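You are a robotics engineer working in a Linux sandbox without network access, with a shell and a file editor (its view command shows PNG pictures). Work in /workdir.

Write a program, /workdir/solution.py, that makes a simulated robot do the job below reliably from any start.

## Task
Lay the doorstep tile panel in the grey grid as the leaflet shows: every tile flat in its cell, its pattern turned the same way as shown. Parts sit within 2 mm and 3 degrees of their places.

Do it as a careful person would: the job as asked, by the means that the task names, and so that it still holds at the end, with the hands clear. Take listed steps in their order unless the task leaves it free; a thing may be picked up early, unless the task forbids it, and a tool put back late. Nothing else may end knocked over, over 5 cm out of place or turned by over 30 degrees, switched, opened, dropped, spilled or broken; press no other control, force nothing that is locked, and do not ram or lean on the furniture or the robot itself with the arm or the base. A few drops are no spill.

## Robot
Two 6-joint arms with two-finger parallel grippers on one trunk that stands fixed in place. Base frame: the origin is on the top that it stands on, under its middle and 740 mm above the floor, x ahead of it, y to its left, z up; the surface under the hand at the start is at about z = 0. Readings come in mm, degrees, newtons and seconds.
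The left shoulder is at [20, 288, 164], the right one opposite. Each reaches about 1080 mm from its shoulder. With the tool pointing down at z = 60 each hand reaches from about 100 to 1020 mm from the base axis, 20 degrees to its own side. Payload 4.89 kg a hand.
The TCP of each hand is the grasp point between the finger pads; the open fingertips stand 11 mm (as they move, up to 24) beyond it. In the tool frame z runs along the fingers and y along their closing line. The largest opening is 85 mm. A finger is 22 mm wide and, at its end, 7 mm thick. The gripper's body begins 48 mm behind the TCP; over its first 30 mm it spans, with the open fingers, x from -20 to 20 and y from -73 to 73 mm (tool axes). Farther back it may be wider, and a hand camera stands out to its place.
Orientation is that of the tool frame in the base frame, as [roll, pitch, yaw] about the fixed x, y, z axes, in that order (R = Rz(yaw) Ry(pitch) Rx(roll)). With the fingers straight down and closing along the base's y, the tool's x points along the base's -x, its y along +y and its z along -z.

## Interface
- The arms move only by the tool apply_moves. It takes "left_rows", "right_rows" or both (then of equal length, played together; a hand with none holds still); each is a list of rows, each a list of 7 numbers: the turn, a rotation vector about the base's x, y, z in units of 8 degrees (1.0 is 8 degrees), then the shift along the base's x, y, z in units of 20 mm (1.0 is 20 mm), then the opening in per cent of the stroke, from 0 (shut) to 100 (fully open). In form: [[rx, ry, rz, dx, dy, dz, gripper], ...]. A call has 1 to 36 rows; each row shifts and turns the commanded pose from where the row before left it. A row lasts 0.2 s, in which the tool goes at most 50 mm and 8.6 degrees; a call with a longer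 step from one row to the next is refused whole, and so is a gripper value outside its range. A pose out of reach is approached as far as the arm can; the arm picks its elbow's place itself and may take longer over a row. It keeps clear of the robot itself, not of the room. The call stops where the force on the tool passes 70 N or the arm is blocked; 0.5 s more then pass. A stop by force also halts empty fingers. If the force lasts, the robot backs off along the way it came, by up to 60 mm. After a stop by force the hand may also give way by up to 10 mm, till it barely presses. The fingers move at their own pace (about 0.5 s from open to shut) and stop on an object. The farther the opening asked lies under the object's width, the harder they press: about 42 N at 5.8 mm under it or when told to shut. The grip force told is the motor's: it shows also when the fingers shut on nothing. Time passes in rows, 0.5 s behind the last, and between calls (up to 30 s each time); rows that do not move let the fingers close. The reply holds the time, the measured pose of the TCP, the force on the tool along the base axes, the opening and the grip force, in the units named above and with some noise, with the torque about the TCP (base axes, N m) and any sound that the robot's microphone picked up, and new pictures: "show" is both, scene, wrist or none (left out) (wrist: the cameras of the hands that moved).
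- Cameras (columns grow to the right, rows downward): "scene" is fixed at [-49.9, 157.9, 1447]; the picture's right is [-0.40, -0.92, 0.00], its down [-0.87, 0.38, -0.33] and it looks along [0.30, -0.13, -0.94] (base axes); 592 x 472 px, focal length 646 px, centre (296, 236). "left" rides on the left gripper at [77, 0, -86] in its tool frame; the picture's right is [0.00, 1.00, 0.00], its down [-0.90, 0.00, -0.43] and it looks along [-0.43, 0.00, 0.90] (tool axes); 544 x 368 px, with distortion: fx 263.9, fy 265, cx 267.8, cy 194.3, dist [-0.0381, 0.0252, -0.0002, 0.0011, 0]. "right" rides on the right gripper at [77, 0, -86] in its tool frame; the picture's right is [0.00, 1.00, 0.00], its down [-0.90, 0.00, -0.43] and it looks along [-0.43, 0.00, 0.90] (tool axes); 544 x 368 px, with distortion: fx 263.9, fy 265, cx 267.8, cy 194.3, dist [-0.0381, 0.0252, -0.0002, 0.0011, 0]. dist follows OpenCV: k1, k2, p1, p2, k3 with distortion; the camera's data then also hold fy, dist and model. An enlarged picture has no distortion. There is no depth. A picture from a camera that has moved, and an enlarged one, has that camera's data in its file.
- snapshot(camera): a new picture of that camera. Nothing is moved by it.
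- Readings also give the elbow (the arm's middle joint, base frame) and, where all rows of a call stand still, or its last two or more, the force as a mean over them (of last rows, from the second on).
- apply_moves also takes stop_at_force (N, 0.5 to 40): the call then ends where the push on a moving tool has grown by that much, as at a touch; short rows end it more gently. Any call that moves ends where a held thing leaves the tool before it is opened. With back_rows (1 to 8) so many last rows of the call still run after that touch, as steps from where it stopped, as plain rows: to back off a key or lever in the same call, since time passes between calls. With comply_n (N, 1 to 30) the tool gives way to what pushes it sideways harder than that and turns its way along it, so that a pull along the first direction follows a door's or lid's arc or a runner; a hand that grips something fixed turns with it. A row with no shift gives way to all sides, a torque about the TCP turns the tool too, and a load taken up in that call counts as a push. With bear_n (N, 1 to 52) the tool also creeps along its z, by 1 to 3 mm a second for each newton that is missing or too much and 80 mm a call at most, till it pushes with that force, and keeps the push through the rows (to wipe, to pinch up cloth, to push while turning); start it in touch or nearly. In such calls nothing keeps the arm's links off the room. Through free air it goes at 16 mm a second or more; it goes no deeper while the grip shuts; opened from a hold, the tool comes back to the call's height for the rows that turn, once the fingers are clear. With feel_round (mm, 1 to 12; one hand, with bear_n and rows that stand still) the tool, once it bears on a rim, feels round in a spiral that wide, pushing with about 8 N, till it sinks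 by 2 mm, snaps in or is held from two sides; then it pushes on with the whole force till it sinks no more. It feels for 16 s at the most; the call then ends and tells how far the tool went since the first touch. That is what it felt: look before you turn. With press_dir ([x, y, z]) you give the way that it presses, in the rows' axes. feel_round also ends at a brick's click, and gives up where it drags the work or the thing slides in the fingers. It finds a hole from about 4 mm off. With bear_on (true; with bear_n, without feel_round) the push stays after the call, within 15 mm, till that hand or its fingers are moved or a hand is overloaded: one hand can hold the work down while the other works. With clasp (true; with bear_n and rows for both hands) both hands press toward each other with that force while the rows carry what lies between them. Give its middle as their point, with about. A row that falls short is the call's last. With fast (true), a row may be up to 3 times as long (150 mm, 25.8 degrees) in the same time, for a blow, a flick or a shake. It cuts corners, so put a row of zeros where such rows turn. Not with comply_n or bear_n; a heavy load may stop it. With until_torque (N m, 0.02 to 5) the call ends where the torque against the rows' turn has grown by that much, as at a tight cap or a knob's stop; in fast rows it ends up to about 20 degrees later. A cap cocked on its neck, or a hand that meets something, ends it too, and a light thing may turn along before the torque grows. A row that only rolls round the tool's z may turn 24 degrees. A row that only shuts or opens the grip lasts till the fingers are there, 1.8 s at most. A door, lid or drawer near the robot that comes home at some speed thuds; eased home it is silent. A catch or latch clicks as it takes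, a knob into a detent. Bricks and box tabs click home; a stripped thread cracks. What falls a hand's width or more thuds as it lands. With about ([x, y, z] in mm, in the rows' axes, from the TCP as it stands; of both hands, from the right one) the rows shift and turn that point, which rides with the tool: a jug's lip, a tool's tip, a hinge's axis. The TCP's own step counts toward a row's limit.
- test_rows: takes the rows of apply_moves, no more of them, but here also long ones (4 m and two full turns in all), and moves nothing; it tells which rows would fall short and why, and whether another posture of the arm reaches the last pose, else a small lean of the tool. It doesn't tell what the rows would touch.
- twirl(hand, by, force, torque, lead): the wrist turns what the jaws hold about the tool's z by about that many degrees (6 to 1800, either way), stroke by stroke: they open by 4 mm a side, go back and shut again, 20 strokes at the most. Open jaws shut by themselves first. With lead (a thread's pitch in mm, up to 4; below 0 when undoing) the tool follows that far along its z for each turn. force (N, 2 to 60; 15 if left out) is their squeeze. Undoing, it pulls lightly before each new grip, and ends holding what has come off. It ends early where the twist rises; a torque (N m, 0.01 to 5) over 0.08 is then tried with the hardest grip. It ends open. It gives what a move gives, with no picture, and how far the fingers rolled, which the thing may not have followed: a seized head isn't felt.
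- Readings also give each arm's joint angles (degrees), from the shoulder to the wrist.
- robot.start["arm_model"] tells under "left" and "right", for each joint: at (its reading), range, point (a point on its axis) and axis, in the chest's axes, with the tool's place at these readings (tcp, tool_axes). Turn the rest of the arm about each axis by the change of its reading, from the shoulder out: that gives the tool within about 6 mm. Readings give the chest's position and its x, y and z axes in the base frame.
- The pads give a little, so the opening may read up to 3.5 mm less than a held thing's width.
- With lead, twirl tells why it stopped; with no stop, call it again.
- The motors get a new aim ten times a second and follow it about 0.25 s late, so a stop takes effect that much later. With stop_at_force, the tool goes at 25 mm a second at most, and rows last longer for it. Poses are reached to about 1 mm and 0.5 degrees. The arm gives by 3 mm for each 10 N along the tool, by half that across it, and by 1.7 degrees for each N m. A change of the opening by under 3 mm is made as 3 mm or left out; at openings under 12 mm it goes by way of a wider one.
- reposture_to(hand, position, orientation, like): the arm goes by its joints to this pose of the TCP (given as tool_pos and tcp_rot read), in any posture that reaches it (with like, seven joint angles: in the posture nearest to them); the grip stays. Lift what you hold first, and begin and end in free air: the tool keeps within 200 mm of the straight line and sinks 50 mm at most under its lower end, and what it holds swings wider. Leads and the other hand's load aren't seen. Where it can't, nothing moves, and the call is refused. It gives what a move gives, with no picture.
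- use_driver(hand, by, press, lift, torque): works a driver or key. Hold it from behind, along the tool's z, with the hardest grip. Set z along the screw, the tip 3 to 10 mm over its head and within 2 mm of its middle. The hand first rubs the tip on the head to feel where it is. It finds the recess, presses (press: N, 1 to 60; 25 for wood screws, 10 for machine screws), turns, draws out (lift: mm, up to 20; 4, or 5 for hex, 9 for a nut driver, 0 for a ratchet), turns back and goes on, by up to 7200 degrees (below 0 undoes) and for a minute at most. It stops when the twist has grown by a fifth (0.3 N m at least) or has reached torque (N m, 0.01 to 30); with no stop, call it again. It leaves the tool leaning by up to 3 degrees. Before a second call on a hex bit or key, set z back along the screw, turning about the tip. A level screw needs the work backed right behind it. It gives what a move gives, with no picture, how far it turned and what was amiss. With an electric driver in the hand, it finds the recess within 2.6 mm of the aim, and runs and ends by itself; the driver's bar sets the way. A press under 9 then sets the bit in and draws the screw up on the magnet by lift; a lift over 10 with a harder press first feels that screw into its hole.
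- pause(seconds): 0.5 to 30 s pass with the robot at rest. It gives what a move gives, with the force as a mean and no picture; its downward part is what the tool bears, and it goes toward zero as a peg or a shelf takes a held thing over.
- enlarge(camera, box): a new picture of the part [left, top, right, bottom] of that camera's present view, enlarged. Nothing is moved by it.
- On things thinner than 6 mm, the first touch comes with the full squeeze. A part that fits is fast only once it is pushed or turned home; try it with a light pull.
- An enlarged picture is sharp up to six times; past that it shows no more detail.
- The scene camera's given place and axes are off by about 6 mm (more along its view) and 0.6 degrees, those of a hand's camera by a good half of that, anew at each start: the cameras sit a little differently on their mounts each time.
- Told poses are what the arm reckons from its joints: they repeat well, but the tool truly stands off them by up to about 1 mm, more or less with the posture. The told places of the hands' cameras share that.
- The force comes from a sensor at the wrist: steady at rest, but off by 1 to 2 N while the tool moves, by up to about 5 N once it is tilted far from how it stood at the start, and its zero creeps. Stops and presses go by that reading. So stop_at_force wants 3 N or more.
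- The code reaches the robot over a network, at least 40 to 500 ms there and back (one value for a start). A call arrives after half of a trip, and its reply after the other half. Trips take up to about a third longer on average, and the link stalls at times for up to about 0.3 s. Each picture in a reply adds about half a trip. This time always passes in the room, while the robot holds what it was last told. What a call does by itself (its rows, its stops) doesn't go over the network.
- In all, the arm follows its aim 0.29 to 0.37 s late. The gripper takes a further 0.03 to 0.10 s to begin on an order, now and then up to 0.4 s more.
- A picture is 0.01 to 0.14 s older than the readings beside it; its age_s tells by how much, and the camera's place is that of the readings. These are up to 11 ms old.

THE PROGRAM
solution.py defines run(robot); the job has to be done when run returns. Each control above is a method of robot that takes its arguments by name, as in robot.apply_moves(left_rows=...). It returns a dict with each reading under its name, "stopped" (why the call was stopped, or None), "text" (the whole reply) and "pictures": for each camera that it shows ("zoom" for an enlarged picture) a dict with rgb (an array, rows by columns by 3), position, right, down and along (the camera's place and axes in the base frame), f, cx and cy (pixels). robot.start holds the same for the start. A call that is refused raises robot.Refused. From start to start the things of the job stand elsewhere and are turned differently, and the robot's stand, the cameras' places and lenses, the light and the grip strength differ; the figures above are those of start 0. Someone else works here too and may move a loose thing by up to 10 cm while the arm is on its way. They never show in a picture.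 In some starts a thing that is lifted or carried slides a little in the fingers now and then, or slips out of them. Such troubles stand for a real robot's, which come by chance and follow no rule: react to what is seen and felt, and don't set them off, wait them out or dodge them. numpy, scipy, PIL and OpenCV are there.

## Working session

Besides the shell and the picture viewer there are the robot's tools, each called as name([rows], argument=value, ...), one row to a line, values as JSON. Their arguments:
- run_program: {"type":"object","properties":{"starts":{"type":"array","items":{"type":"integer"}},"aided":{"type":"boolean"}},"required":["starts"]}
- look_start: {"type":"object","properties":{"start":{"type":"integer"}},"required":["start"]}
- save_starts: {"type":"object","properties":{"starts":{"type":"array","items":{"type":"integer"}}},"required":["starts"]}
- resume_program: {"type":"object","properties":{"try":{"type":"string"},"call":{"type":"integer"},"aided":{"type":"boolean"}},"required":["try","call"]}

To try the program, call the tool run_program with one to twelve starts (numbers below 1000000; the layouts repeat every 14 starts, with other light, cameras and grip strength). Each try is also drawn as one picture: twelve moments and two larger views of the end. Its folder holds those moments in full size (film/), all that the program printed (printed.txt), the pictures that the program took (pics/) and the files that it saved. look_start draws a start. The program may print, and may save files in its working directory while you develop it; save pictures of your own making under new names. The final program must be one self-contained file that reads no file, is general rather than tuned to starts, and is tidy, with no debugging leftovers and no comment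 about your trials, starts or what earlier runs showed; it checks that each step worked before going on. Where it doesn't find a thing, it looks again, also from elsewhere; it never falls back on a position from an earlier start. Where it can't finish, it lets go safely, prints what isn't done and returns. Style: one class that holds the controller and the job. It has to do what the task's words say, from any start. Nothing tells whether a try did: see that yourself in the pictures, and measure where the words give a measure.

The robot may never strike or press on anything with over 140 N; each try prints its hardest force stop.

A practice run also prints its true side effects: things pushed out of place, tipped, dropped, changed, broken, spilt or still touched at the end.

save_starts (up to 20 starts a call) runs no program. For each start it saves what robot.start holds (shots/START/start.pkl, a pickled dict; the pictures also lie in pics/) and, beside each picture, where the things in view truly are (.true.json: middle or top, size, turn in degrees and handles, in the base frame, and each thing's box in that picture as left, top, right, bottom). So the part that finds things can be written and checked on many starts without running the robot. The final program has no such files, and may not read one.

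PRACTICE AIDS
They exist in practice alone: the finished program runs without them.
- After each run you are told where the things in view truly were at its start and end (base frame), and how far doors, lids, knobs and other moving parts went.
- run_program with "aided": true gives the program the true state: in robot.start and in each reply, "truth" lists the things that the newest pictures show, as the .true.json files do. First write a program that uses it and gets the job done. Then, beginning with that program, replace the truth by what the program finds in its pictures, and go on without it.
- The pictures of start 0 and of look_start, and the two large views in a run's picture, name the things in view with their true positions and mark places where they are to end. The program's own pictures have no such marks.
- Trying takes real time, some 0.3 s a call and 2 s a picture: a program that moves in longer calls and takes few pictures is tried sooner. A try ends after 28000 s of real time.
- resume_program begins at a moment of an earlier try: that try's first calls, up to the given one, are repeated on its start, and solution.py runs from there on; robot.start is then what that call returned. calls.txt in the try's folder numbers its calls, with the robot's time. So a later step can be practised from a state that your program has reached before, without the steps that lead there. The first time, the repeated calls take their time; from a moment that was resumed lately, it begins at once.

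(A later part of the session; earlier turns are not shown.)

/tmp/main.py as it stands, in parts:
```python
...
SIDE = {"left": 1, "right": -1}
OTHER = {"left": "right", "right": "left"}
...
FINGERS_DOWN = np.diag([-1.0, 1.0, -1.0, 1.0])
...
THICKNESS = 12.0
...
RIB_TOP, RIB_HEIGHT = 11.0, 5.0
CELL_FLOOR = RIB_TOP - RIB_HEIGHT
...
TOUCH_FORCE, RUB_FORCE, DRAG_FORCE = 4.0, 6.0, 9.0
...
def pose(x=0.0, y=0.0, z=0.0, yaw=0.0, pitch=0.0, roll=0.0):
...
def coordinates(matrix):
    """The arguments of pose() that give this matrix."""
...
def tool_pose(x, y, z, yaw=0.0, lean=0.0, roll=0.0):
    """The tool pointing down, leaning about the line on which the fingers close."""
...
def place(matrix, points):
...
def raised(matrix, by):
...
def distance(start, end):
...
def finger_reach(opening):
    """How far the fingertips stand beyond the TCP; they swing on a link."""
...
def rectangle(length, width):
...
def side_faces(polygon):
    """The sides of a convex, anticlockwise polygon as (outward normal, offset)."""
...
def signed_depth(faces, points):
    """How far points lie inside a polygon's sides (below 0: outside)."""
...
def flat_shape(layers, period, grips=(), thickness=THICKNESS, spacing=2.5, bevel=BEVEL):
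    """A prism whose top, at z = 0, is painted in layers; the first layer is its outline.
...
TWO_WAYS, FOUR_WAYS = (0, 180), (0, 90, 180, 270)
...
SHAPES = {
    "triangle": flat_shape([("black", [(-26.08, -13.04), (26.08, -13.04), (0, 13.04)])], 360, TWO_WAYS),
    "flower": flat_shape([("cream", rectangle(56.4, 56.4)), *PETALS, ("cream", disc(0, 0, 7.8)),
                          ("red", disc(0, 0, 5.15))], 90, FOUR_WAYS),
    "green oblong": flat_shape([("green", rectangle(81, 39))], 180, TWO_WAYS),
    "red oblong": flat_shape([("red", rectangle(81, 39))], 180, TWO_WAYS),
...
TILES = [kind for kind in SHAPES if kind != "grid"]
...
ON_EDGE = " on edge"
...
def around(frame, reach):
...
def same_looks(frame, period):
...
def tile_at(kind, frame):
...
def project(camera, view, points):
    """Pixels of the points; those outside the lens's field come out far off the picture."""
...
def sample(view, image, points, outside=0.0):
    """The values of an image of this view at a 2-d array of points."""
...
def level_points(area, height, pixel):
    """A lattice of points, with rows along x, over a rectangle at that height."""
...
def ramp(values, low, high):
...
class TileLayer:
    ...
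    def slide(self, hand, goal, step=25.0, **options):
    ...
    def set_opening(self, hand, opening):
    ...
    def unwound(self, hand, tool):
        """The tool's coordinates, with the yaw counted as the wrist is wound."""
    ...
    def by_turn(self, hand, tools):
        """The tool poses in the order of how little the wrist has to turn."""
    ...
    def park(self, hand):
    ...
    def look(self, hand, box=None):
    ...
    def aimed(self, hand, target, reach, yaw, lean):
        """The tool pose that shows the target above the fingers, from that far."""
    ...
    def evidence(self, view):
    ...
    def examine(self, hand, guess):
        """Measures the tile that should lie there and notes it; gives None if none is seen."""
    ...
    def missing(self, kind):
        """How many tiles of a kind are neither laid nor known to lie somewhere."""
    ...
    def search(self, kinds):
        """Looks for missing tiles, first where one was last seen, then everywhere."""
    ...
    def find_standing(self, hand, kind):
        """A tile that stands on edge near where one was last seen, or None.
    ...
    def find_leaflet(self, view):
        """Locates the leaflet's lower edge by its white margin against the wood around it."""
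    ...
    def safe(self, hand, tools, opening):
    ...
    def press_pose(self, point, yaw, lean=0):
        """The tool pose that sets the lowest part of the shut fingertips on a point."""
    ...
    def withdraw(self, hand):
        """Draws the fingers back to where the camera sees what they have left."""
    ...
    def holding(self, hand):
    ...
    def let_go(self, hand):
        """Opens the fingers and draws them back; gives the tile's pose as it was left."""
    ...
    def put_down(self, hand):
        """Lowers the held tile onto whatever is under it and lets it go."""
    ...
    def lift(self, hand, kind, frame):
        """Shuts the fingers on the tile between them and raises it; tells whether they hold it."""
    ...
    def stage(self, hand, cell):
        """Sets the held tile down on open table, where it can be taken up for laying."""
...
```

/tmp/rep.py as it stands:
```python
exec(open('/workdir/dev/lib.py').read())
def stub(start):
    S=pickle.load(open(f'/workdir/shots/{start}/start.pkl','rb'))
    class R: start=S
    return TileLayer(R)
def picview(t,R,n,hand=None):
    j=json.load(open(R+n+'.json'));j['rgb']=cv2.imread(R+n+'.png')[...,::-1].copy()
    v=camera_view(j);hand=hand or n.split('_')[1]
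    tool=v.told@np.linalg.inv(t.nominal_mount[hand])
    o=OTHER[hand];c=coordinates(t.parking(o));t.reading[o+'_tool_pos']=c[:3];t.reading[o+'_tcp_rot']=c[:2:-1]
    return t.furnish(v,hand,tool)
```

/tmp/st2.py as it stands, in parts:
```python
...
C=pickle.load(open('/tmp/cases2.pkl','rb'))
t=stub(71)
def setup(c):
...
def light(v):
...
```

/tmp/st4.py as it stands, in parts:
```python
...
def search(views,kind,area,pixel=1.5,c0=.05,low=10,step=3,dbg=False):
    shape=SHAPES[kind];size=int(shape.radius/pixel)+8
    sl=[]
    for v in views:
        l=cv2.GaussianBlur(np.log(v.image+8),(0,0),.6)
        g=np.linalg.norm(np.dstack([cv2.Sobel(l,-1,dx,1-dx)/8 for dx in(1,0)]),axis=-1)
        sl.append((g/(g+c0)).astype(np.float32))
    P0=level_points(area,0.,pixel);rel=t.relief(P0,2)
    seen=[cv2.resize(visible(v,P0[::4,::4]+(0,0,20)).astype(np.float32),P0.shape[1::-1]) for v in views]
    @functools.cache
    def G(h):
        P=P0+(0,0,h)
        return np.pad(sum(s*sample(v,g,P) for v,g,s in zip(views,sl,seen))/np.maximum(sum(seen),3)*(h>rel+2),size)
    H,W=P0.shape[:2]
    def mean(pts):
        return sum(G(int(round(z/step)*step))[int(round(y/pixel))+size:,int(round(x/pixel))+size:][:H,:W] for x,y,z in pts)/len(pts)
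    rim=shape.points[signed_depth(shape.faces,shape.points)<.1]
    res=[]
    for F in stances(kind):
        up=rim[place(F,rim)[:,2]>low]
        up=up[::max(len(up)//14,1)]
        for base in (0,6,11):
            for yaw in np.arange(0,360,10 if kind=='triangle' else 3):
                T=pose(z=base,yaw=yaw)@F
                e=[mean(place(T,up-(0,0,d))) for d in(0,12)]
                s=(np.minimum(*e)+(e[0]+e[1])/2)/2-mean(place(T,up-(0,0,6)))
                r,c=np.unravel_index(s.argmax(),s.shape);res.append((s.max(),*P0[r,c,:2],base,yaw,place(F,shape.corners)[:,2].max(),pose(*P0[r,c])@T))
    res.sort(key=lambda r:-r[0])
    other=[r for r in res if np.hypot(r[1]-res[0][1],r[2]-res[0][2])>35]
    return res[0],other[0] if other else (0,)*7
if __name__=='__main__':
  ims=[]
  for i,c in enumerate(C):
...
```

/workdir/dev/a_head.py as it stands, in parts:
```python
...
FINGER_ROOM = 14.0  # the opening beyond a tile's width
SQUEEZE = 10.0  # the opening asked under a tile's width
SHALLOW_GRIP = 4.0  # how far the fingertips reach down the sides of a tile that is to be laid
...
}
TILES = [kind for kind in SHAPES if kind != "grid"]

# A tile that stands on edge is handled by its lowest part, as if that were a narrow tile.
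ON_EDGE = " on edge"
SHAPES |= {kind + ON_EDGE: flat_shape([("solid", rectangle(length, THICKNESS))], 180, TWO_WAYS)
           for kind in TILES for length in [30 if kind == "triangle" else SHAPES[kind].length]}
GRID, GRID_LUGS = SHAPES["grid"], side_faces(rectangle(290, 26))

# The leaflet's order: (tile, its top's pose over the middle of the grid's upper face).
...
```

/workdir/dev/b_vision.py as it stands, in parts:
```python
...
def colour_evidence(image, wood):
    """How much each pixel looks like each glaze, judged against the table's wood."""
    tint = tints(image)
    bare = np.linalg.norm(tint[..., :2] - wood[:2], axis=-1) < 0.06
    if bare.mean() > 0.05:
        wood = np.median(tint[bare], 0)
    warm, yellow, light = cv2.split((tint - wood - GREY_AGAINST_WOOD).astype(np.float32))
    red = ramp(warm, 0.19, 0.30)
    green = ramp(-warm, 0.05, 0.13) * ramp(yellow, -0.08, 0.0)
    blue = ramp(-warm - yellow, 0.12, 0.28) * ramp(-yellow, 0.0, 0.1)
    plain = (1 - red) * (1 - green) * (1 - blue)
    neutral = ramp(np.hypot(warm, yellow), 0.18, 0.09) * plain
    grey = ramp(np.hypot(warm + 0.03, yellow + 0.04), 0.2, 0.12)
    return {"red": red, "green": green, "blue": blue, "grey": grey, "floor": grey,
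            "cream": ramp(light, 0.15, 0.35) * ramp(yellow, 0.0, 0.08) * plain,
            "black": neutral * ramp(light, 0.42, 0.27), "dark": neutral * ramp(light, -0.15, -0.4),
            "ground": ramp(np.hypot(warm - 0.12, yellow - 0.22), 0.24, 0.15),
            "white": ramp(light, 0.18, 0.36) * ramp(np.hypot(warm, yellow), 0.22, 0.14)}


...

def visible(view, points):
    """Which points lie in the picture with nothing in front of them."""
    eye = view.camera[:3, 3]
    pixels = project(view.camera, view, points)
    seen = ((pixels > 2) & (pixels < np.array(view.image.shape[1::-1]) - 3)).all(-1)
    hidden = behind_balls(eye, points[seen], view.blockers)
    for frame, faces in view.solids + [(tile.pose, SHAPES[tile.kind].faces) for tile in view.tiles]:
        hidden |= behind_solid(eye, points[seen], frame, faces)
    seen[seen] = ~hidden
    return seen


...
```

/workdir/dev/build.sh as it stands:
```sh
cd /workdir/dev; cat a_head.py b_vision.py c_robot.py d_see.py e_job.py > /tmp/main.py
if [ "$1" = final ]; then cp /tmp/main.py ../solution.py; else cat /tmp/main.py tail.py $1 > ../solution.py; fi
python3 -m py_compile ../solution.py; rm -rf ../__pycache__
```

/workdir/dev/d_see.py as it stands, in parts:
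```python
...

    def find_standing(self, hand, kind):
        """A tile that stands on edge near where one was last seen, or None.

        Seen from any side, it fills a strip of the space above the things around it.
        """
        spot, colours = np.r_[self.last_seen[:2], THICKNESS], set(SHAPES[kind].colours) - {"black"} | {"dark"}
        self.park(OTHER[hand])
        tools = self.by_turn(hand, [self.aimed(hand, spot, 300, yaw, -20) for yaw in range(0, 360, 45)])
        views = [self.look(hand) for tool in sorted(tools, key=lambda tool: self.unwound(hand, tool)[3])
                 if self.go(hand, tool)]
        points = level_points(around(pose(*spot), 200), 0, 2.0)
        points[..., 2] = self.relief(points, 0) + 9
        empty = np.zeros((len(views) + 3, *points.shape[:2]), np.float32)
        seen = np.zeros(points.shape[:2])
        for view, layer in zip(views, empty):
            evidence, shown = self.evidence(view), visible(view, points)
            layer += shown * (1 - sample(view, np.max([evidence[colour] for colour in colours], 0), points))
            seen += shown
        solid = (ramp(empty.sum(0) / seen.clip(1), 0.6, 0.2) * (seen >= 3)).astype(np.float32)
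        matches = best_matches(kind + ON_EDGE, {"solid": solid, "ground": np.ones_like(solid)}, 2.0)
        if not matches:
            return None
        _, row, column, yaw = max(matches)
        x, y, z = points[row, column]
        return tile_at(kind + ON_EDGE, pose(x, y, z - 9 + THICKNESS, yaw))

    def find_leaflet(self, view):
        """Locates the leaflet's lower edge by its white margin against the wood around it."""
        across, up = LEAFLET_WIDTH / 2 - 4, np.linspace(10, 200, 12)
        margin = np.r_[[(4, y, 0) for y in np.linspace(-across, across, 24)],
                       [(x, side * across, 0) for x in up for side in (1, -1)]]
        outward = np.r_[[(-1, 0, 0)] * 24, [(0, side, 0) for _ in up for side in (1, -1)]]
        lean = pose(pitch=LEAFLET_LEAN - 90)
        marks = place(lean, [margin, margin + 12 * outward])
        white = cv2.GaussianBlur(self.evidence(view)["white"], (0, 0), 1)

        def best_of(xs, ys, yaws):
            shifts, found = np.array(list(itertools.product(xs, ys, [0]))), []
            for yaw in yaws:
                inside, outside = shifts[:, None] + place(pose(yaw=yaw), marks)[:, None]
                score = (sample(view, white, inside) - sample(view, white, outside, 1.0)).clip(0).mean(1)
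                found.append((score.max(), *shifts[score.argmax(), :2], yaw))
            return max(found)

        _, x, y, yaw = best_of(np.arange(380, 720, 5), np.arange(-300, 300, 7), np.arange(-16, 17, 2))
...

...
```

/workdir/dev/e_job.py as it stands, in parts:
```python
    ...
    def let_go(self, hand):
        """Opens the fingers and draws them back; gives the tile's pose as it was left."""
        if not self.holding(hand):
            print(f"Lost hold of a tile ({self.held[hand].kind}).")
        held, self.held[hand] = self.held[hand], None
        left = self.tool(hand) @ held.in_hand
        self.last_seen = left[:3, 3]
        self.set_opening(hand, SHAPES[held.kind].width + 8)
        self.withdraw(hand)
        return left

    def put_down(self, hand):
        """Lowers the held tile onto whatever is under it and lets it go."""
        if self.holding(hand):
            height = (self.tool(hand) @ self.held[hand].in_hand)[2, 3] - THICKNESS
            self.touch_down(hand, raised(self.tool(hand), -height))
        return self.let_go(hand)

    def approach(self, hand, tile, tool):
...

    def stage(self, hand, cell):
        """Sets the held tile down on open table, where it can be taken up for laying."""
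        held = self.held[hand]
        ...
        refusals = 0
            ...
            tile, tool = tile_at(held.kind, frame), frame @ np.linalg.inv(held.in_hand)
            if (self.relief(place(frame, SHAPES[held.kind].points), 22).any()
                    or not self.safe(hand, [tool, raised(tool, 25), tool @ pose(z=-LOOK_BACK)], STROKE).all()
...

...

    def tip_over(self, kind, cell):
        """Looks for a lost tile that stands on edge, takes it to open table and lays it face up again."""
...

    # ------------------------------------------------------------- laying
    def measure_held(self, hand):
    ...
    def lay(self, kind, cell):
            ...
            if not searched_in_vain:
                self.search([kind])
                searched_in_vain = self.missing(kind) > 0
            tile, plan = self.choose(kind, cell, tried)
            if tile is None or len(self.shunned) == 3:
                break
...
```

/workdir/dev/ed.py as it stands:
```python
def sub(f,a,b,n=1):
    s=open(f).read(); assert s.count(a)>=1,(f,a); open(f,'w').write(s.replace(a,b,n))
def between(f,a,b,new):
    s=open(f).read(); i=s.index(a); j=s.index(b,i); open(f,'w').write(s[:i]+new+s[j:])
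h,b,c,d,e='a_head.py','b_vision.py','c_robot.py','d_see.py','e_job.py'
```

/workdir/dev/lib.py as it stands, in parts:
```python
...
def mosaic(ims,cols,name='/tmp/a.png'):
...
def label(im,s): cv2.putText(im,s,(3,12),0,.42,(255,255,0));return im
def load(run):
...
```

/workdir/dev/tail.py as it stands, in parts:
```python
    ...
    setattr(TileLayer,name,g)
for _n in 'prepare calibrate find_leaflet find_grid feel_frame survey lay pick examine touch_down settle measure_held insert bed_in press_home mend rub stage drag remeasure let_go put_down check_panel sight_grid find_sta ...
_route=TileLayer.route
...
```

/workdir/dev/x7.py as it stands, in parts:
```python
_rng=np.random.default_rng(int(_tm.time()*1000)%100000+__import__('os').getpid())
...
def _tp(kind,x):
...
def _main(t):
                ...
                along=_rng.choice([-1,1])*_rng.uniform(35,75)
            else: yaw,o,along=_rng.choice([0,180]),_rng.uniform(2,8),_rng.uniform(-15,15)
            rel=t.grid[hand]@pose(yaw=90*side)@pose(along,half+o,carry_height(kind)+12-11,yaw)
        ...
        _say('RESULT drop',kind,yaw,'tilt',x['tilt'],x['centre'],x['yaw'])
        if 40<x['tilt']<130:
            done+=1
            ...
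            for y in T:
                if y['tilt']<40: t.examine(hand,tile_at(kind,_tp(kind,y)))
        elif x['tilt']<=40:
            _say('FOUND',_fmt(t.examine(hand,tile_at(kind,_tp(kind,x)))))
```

View /tmp/a.png

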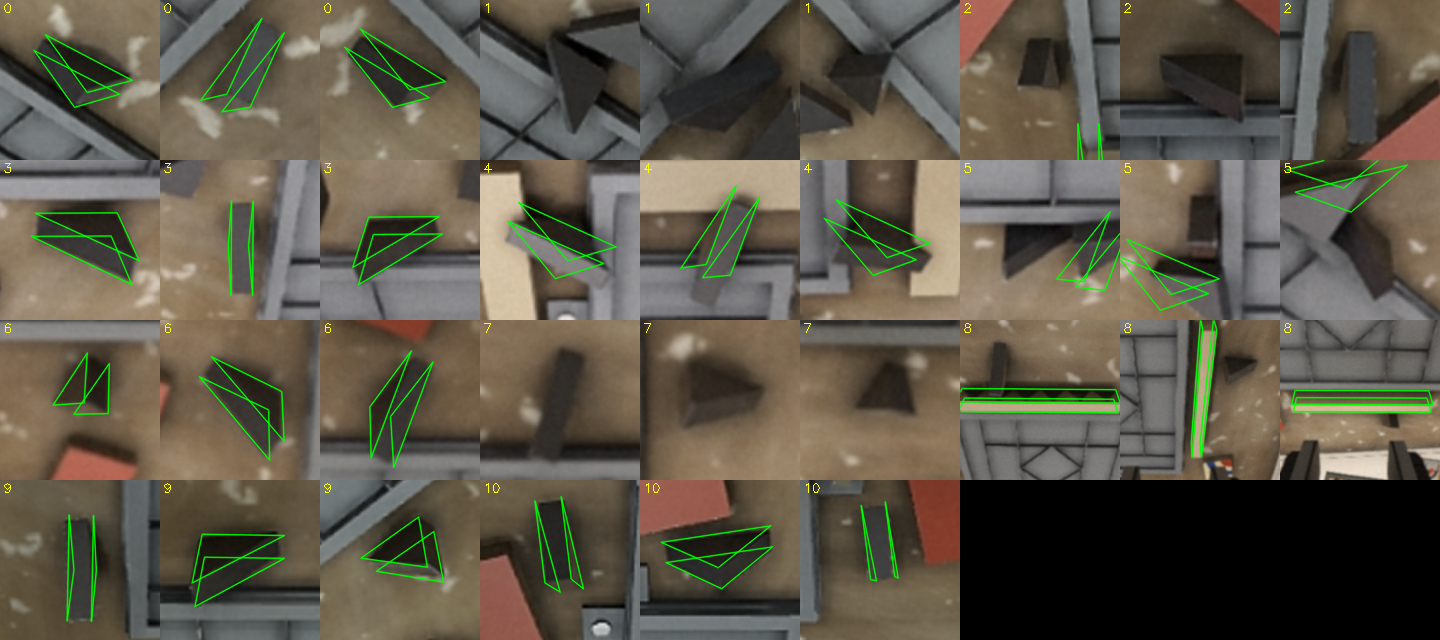

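```bash
cd /workdir/dev; python3 - <<'E'
s=open('/tmp/st4.py').read()
s=s.replace("    H,W=P0.shape[:2]\n","""    H,W=P0.shape[:2]
    dk=[ramp(light(v),0,-.3).astype(np.float32) for v in views]
    gate=sum(s*sample(v,g,P0+np.dstack([0*rel,0*rel,rel/2+12])) for v,g,s in zip(views,dk,seen))/np.maximum(sum(seen),3) if kind=='triangle' else 1
    gate=gate**GP
""")
s=s.replace("r,c=np.unravel_index","s=s*gate;r,c=np.unravel_index")
s=s.replace("if __name__=='__main__':\n  ims=[]","GP=float(sys.argv[1])\nif len(sys.argv)>2: C=pickle.load(open('/tmp/cases.pkl','rb'));[setattr(c,'kind','sawtooth' if i==10 else 'triangle') or c.S.update(loose=[x for x in c.S['loose'] if np.hypot(*(x.pose[:2,3]-c.p[:2]))>30]) for i,c in enumerate(C)]\nif __name__=='__main__':\n  ims=[]")
open('/tmp/st5.py','w').write(s)
E
python3 /tmp/st5.py 1;  python3 /tmp/st5.py 2; python3 /tmp/st5.py 2 old
```

```text
0 triangle [437. -56.   1.] [  0.31 437.5  -57.     0.   100.    26.08] | other [   0.12  337.   -133.5 ] 0.5s
1 triangle [416. -44.  17.] [  0.14 419.5  -52.5    0.   250.    26.08] | other [   0.12  338.5  -135.  ] 0.4s
2 triangle [209. -74.  18.] [  0.27 209.5  -66.     0.   270.    36.88] | other [   0.18  224.5  -159.  ] 0.5s
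3 triangle [157.  20.  18.] [  0.29 159.    11.5    0.    90.    36.88] | other [  0.19  55.5  -21.5 ] 0.4s
4 triangle [329. 177.  24.] [  0.26 328.   176.     6.   240.    26.08] | other [  0.09 365.5   54.5 ] 0.5s
5 triangle [167.   4.  18.] [  0.19 173.5  -39.     0.   140.    26.08] | other [  0.19  61.   -13.5 ] 0.3s
6 triangle [194.  89.  18.] [  0.2  202.    85.     0.   150.    36.88] | other [  0.09 194.5  167.5 ] 0.4s
7 triangle [449.  95.  18.] [  0.2  443.5   98.5    0.   340.    36.88] | other [  0.1 358.  217. ] 0.5s
8 sawtooth [431.  54.  13.] [  0.58 431.5   56.     0.   270.    25.  ] | other [  0.34 433.     9.5 ] 0.4s
9 triangle [ 202. -173.   18.] [   0.27  202.5  -181.5     0.     90.     36.88] | other [   0.11  246.   -291.  ] 0.4s
10 triangle [366.  45.   1.] [  0.31 365.    45.5    0.    10.    26.08] | other [  0.14 293.   141.5 ] 0.4s
0 triangle [437. -56.   1.] [  0.3  437.5  -57.     0.   100.    26.08] | other [   0.1  337.  -133.5] 0.5s
1 triangle [416. -44.  17.] [  0.14 419.5  -52.5    0.   250.    26.08] | other [  0.12 416.5  -99.  ] 0.4s
2 triangle [209. -74.  18.] [  0.27 209.5  -66.     0.   270.    36.88] | other [   0.17  224.5  -159.  ] 0.4s
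3 triangle [157.  20.  18.] [  0.28 159.    11.5    0.    90.    36.88] | other [  0.19  55.5  -21.5 ] 0.4s
4 triangle [329. 177.  24.] [  0.22 328.   176.     6.   240.    26.08] | other [  0.08 365.5   54.5 ] 0.5s
5 triangle [167.   4.  18.] [  0.19  61.   -13.5    0.   340.    36.88] | other [ 0.16 55.   27.  ] 0.4s
6 triangle [194.  89.  18.] [  0.2  202.    85.     0.   150.    36.88] | other [  0.08 194.5  167.5 ] 0.5s
7 triangle [449.  95.  18.] [  0.2  443.5   98.5    0.   340.    36.88] | other [  0.1 358.  217. ] 0.5s
8 sawtooth [431.  54.  13.] [  0.58 431.5   56.     0.   270.    25.  ] | other [  0.34 433.     9.5 ] 0.4s
9 triangle [ 202. -173.   18.] [   0.27  202.5  -181.5     0.     90.     36.88] | other [   0.08  225.   -222.  ] 0.4s
10 triangle [366.  45.   1.] [  0.31 365.    45.5    0.    10.    26.08] | other [  0.14 293.   141.5 ] 0.4s
0 triangle [234. 187.  17.] [  0.13 354.5   99.    11.    80.    36.88] | other [  0.12 254.   175.5 ] 0.7s
1 triangle [208. -50.   1.] [  0.41 207.   -49.5    0.    80.    26.08] | other [  0.25 336.   -76.5 ] 0.7s
2 triangle [210. -76.  18.] [  0.26 297.5   -9.5    6.    20.    36.88] | other [  0.21 216.5  -83.  ] 0.7s
3 triangle [161.  57.  18.] [  0.32 161.5   63.5    0.    90.    26.08] | other [ 0.21 46.   39.5 ] 0.7s
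4 triangle [450. 138.  18.] [  0.24 390.5  218.     0.   300.    26.08] | other [  0.22 398.   147.5 ] 0.6s
5 triangle [ 300. -105.    9.] [  0.19 341.     5.     6.    10.    26.08] | other [  0.17 239.   -68.5 ] 0.6s
6 triangle [437.  66.   1.] [  0.3  437.5   65.     0.   260.    26.08] | other [  0.23 398.5  147.5 ] 0.7s
7 triangle [396. 189.   9.] [  0.21 437.    66.5    0.   260.    26.08] | other [  0.16 423.5  242.  ] 0.5s
8 triangle [201.  -8.   9.] [  0.3  138.5   76.5    6.     0.    26.08] | other [  0.29 240.5  -66.  ] 0.5s
9 triangle [281. 143.  18.] [  0.44 397.    98.5   11.   300.    36.88] | other [  0.3 334.  154. ] 0.6s
10 sawtooth [259. -84.  17.] [  0.46 247.5  -77.5    6.     0.    25.  ] | other [  0.27 211.5  -79.  ] 0.6s
11 triangle [ 295. -102.   28.] [  0.29 241.5   -5.5    6.   230.    26.08] | other [   0.28  295.5  -101.5 ] 0.6s
12 triangle [300. -11.  27.] [   0.26  398.   -118.5     6.     30.     26.08] | other [  0.24 294.5  -13.5 ] 0.7s
13 triangle [209.  58.  26.] [  0.26 190.   144.     6.   230.    26.08] | other [  0.22 331.   148.5 ] 0.7s
14 triangle [349.  41.  29.] [  0.32 351.    43.    11.   240.    36.88] | other [  0.3 435.   68.5] 0.6s
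15 triangle [382.  24.  24.] [  0.31 375.    18.5    6.    40.    36.88] | other [  0.28 444.   -82.  ] 0.7s
```

View /tmp/a.png

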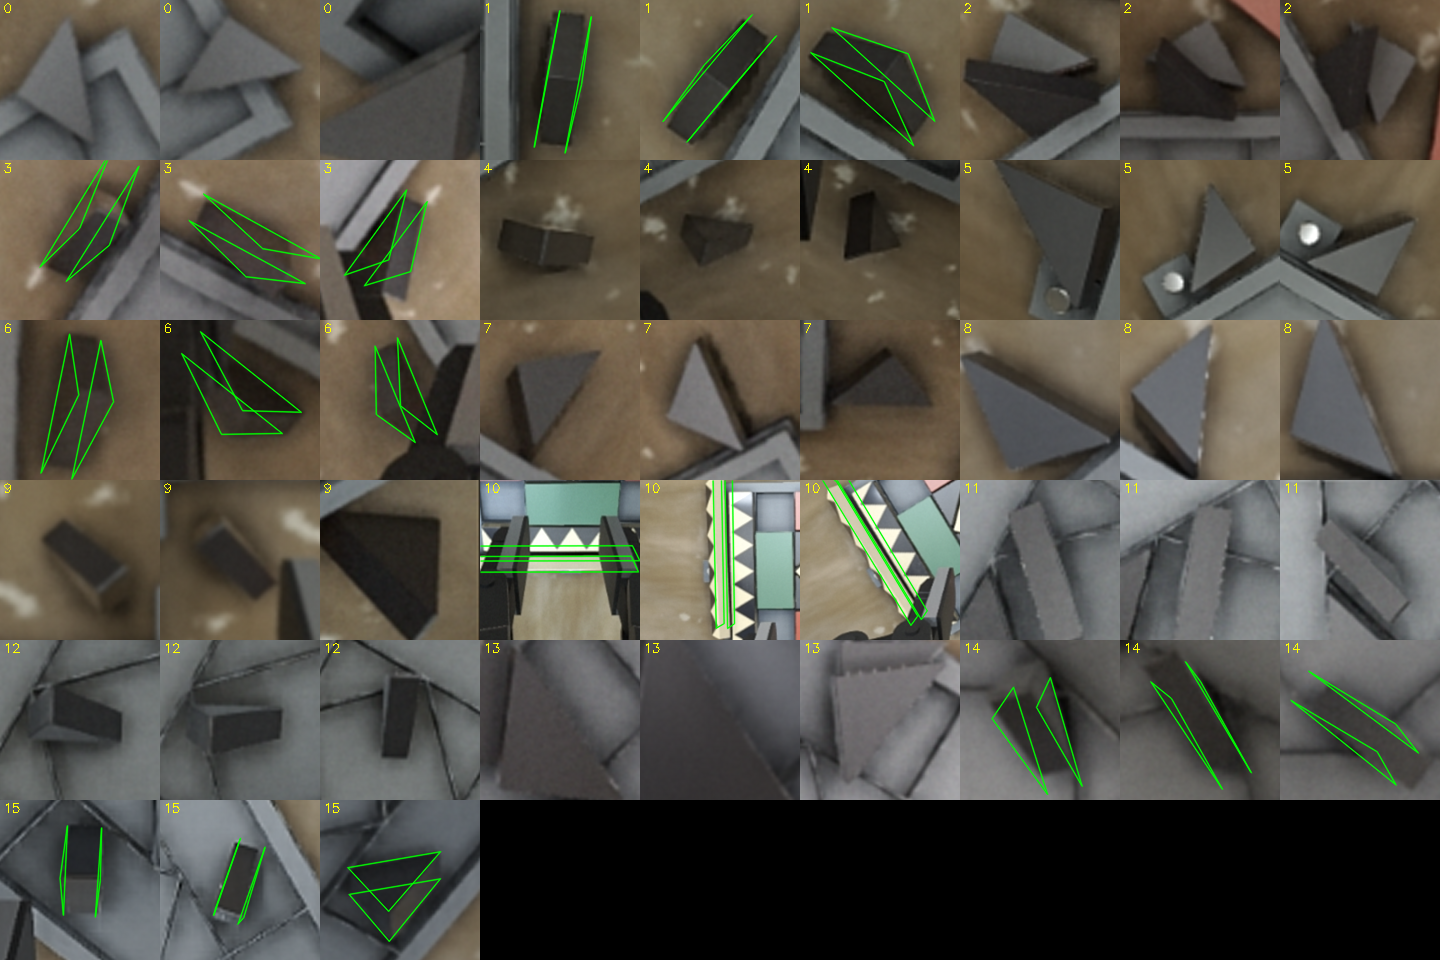

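```bash
cd /workdir/dev; python3 - <<'E'
exec(open('ed.py').read())
between(h,'''SHAPES |= {kind + ON_EDGE''','''GRID, GRID_LUGS''','''SHAPES |= {kind + ON_EDGE: flat_shape([("side", rectangle(SHAPES[kind].length, THICKNESS))], 180, TWO_WAYS)
           for kind in TILES}
''')
sub(h,'''GRID, GRID_LUGS = SHAPES["grid"], side_faces(rectangle(290, 26))
''','')
sub(h,'''TILES = [kind for kind in SHAPES if kind != "grid"]
''','''TILES = [kind for kind in SHAPES if kind != "grid"]
GRID, GRID_LUGS = SHAPES["grid"], side_faces(rectangle(290, 26))
''')
sub(b,'''"dark": neutral * ramp(light, -0.15, -0.4),''','''"dark": ramp(light, 0.0, -0.3),''')
sub(b,'''def visible(view, points):''','''def edge_strength(image):
    light = cv2.GaussianBlur(np.log(image + 8), (0, 0), 0.6)
    slope = np.linalg.norm(np.dstack([cv2.Sobel(light, -1, dx, 1 - dx) / 8 for dx in (1, 0)]), axis=-1)
    return slope / (slope + 0.05)


def standing_scores(kind, edges_at, pixel):
    """For each way to stand on edge: (height of the foot, yaw, how well the upper edges fit at each spot).

    edges_at(height) is a map of how strong an edge runs through each spot at that height.
    """
    def mean_edge(points):
        cells = np.rint(points / pixel).astype(int)
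        return np.mean([np.roll(edges_at(z * pixel), (-y, -x), (0, 1)) for x, y, z in cells], 0)

    shape = SHAPES[kind]
    rim = shape.points[signed_depth(shape.faces, shape.points) < 0.1]
    for x, y, _, offset in shape.faces[:2 if kind == "triangle" else 1]:
        upright = place(pose(z=offset, roll=90) @ pose(yaw=-90 - np.degrees(np.arctan2(y, x))), rim)
        upper = upright[upright[:, 2] > 10]
        upper = upper[::len(upper) // 24 + 1]
        for foot, yaw in itertools.product((0, CELL_FLOOR, RIB_TOP), np.arange(0, 360, 250 / shape.radius)):
            front, middle, back = (mean_edge(place(pose(z=foot, yaw=yaw), upper + (0, way * THICKNESS / 2, 0)))
                                   for way in (-1, 0, 1))
            yield foot, yaw, np.minimum(front, back) / 2 + (front + back) / 4 - middle


def visible(view, points):''')
between(d,'''    def find_standing(self''','''    def find_leaflet(self''','''    def find_standing(self, hand, kind, pixel=1.6):
        """Where a tile seems to stand on edge near where one was last seen, the likeliest place first."""
        spot = np.r_[self.last_seen[:2], THICKNESS]
        self.park(OTHER[hand])
        tools = [self.aimed(hand, spot, 300, yaw, -20) for yaw in range(0, 360, 45)]
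        tools.sort(key=lambda tool: self.unwound(hand, tool)[3])
        views = [self.look(hand) for tool in tools if self.go(hand, tool)]
        table = level_points(around(pose(*spot), 180), 0, pixel)
        relief, seen = self.relief(table, 2), [visible(view, table + (0, 0, 20)) for view in views]

        def from_all_sides(images, heights):
            points = table + np.multiply.outer(heights, (0, 0, 1))
            values = [shown * sample(view, image, points) for view, image, shown in zip(views, images, seen)]
            return sum(values) / np.maximum(sum(seen), 3)

        edges = [edge_strength(view.image) for view in views]
        edges_at = functools.cache(lambda height: from_all_sides(edges, height) * (height > relief + 2))
        dark = from_all_sides([self.evidence(view)["dark"] for view in views], relief / 2 + THICKNESS)
        sightings, found = [], []
        for foot, yaw, scores in standing_scores(kind, edges_at, pixel):
            scores = scores * (dark if kind == "triangle" else 1)
            x, y, _ = table.reshape(-1, 3)[scores.argmax()]
            sightings.append((scores.max(), x, y, foot + THICKNESS, yaw))
        for score, *values in sorted(sightings, reverse=True):
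            if score > 0.12 and all(distance(pose(*values), other) > 25 for other in found):
                found.append(pose(*values))
        return found

''')
between(e,'''    def tip_over(self''','''    # ------------------------------------------------------------- laying''','''    def take_standing(self, hand, kind, frame):
        """Takes up a tile that stands on edge by its faces; tells whether the hand holds it."""
        def step_behind(frame):
            return sum(self.relief(place(frame, (0, 20, 0)), margin) for margin in range(0, 100, 5))

        frame = max(same_looks(frame, 180), key=step_behind)  # its back is to the step that tipped it
        under_jaws = place(frame, level_points([(-12, -30), (13, 31)], 0, 4))
        height = max(self.relief(under_jaws, 2).max(), frame[2, 3]) + 3 + finger_reach(THICKNESS)
        self.opening[hand] = STANDING_OPENING
        for tool in self.by_turn(hand, [tool_pose(*frame[:2, 3], height, coordinates(frame)[3] + grip)
                                        for grip in TWO_WAYS]):
            if self.safe(hand, tool, STANDING_OPENING)[0] and self.go(hand, raised(tool, 40)):
                if self.slide(hand, tool, 3, stop_at_force=TOUCH_FORCE):
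                    return self.lift(hand, kind + ON_EDGE, frame)
                self.withdraw(hand)
                break
        return False

    def tip_over(self, kind, cell):
        """Looks for a lost tile that stands on edge, takes it to open table and pushes it onto its back."""
        hand = max(self.grid, key=lambda hand: SIDE[hand] * self.last_seen[1])
        if not any(self.take_standing(hand, kind, frame) for frame in self.find_standing(hand, kind)[:3]):
            return False
        frame = self.stage(hand, cell, 45)
        if frame is not None:
            start = self.press_pose(place(frame, (0, -25, 7)), coordinates(self.tool(hand) @ FINGERS_DOWN)[3])
            self.set_opening(hand, 0)
            if self.go(hand, raised(start, 25)) and self.slide(hand, start, 3, stop_at_force=TOUCH_FORCE):
                self.slide(hand, pose(*frame[:2, 1] * 35, 3) @ start, 3, stop_at_force=TOUCH_FORCE)
            self.withdraw(hand)
            self.set_opening(hand, STANDING_OPENING)
        return True

''')
sub(h,'''SQUEEZE = 10.0''','''STANDING_OPENING = 45.0  # for taking a tile that stands on edge
SQUEEZE = 10.0''')
sub(e,'''    def stage(self, hand, cell):
        """Sets the held tile down on open table, where it can be taken up for laying."""''','''    def stage(self, hand, cell, margin=22):
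        """Sets the held tile down on open table, where it can be taken up for laying; gives its pose."""''')
sub(e,"SHAPES[held.kind].points), 22).any()","SHAPES[held.kind].points), margin).any()")
sub(e,'''        if self.holding(hand):
            self.loose.append(tile_at(held.kind, self.put_down(hand)))
        else:
            self.let_go(hand)
''','''        if not self.holding(hand):
            self.let_go(hand)
            return None
        frame = self.put_down(hand)
        if held.kind in TILES:
            self.loose.append(tile_at(held.kind, frame))
        return frame
''')
sub(e,'''                self.search([kind])
                searched_in_vain''','''                self.search([kind])
                if self.missing(kind) > 0 and self.last_seen is not None and self.tip_over(kind, cell):
                    continue
                searched_in_vain''')
sub('tail.py',"tip_over lift'","tip_over take_standing'")
sub('x7.py',"else: yaw,o,along=_rng.choice([0,180]),_rng.uniform(2,8),_rng.uniform(-15,15)","else: yaw,o,along=_rng.choice([0,180]),_rng.uniform(3,9),_rng.uniform(-15,15)")
sub('x7.py',"<.65","<.75")
sub('x7.py',"        if 40<x['tilt']<130:","        if x['tilt']>130: t.loose.append(tile_at(kind,_tp(kind,x) if kind!='triangle' else pose(*x['centre'][:2],12,x['yaw'])@pose(9,-9,0,-135)));t.examine(hand,t.loose[-1]) if kind=='triangle' else t.laid.append(SimpleNamespace(kind=kind,pose=t.loose.pop().pose,cell=pose(0,0,-500)))\n        if 40<x['tilt']<130:")
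sub('x7.py',"                if y['tilt']<40: t.examine(hand,tile_at(kind,_tp(kind,y)))","                if y['tilt']<40: t.examine(hand,tile_at(kind,_tp(kind,y)))\n                elif y['tilt']>130 and kind=='triangle': t.examine(hand,tile_at(kind,pose(*y['centre'][:2],12,y['yaw'])@pose(9,-9,0,-135)))")
E
cat > /tmp/st6.py <<'E'
exec(open('/tmp/st2.py').read().split("if __name__")[0])
for i,c in enumerate(C):
    views=setup(c);t0=time.time();it=iter(views);n=[0]
    t.park=lambda h:True
    def go(h,tool): n[0]+=1;return n[0]<=len(views)
    t.go=go;t.look=lambda h:next(it);t.last_seen=c.p+(40,-30,0)
    F=t.find_standing(views[0].hand,c.kind)
    print(i,c.kind,c.p,len(F),*[coordinates(f)[:4].round() for f in F[:3]],'%.1fs'%(time.time()-t0))
E
python3 /tmp/st6.py; sh build.sh x7.py
```

```text
0 triangle [437. -56.   1.] 1 [438. -56.  12. 103.] 2.5s
1 triangle [416. -44.  17.] 3 [398.  88.  18. 129.] [ 562. -251.   12.  -34.] [ 420.  -52.   12. -111.] 2.4s
2 triangle [209. -74.  18.] 10 [210. -65.  12.  94.] [ 359. -158.   12.  103.] [ 235. -135.   12.  154.] 2.4s
3 triangle [157.  20.  18.] 9 [158.  12.  12. -86.] [ 60.  -9.  23. 171.] [ 17.  52.  12. -68.] 2.3s
4 triangle [329. 177.  24.] 4 [328. 175.  18.  60.] [195. -33.  18. 154.] [411.   1.  18.  34.] 2.4s
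5 triangle [167.   4.  18.] 12 [ 59. -17.  12. 163.] [ 27.  45.  18. 103.] [  54.   28.   12. -163.] 2.0s
6 triangle [194.  89.  18.] 4 [201.  85.  12. -34.] [ 230. -121.   18. -171.] [ 158.  225.   12. -137.] 2.4s
7 triangle [449.  95.  18.] 2 [443.  98.  12. 154.] [ 541. -109.   12.  -68.] 2.5s
8 sawtooth [431.  54.  13.] 14 [432.  55.  12.  90.] [432.  30.  12. -87.] [430.  -1.  12. -93.] 2.7s
9 triangle [ 202. -173.   18.] 11 [ 126. -383.   18.  163.] [ 116. -357.   23. -129.] [ 203. -183.   12.  -86.] 2.1s
10 triangle [366.  45.   1.] 6 [365.  45.  12.   9.] [556. 185.  18.  86.] [232. 192.  18. 163.] 2.3s
```

```bash
cd /workdir/dev; cat > /tmp/st7.py <<'E'
exec(open('/tmp/st2.py').read().split("if __name__")[0])
ims=[]
for i,p in ((1,(398,88)),(1,(562,-251)),(2,(359,-158)),(4,(195,-33)),(5,(59,-17)),(6,(230,-121)),(9,(126,-383)),(10,(232,192))):
    views=setup(C[i]);p=np.r_[p,20.]
    for k in range(8):
        if k<len(views):
            v=views[k];px=project(v.camera,v,p);s=1.4
            ims.append(label(cv2.warpAffine(v.image,np.array([[s,0,55-s*px[0]],[0,s,55-s*px[1]]]),(110,110),flags=cv2.INTER_CUBIC).clip(0,255).astype(np.uint8),f'{i} {visible(v,p[None])[0]}'))
        else: ims.append(np.zeros((110,110,3)))
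mosaic(ims,16)
E
python3 /tmp/st7.py
```

```text
(no output)
```

View /tmp/a.png

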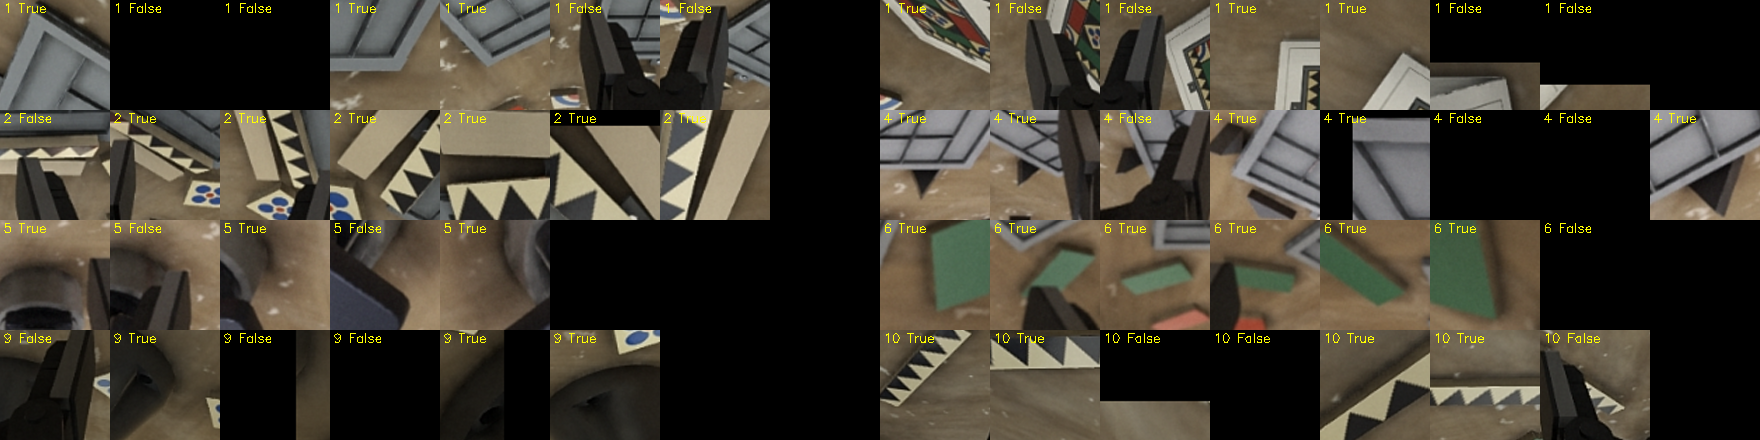

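```bash
cd /workdir/dev; python3 - <<'E'
exec(open('ed.py').read())
sub(d,"np.maximum(sum(seen), 3)","np.maximum(sum(seen), max(0.85 * len(views), 4))")
E
python3 /tmp/st6.py; sh build.sh x7.py
```

```text
0 triangle [437. -56.   1.] 1 [438. -56.  12. 103.] 2.4s
1 triangle [416. -44.  17.] 1 [ 420.  -52.   12. -111.] 2.4s
2 triangle [209. -74.  18.] 9 [210. -65.  12.  94.] [ 359. -158.   12.  103.] [ 235. -135.   12.  154.] 2.9s
3 triangle [157.  20.  18.] 4 [158.  12.  12. -86.] [ 17.  52.  12. -68.] [  54.   29.   12. -163.] 3.2s
4 triangle [329. 177.  24.] 1 [328. 175.  18.  60.] 3.3s
5 triangle [167.   4.  18.] 8 [174. -36.  12. 129.] [  54.   28.   12. -163.] [ 153.  -17.   12. -180.] 2.1s
6 triangle [194.  89.  18.] 3 [201.  85.  12. -34.] [ 230. -121.   18. -171.] [ 158.  225.   12. -137.] 2.4s
7 triangle [449.  95.  18.] 1 [443.  98.  12. 154.] 2.8s
8 sawtooth [431.  54.  13.] 15 [432.  55.  12.  90.] [432.  30.  12. -87.] [430.  -1.  12. -93.] 3.1s
9 triangle [ 202. -173.   18.] 4 [ 203. -183.   12.  -86.] [ 126. -383.   18.  163.] [ 392. -156.   18.  137.] 2.4s
10 triangle [366.  45.   1.] 3 [365.  45.  12.   9.] [ 364.   14.   23. -137.] [ 293.  141.   12. -137.] 2.4s
```

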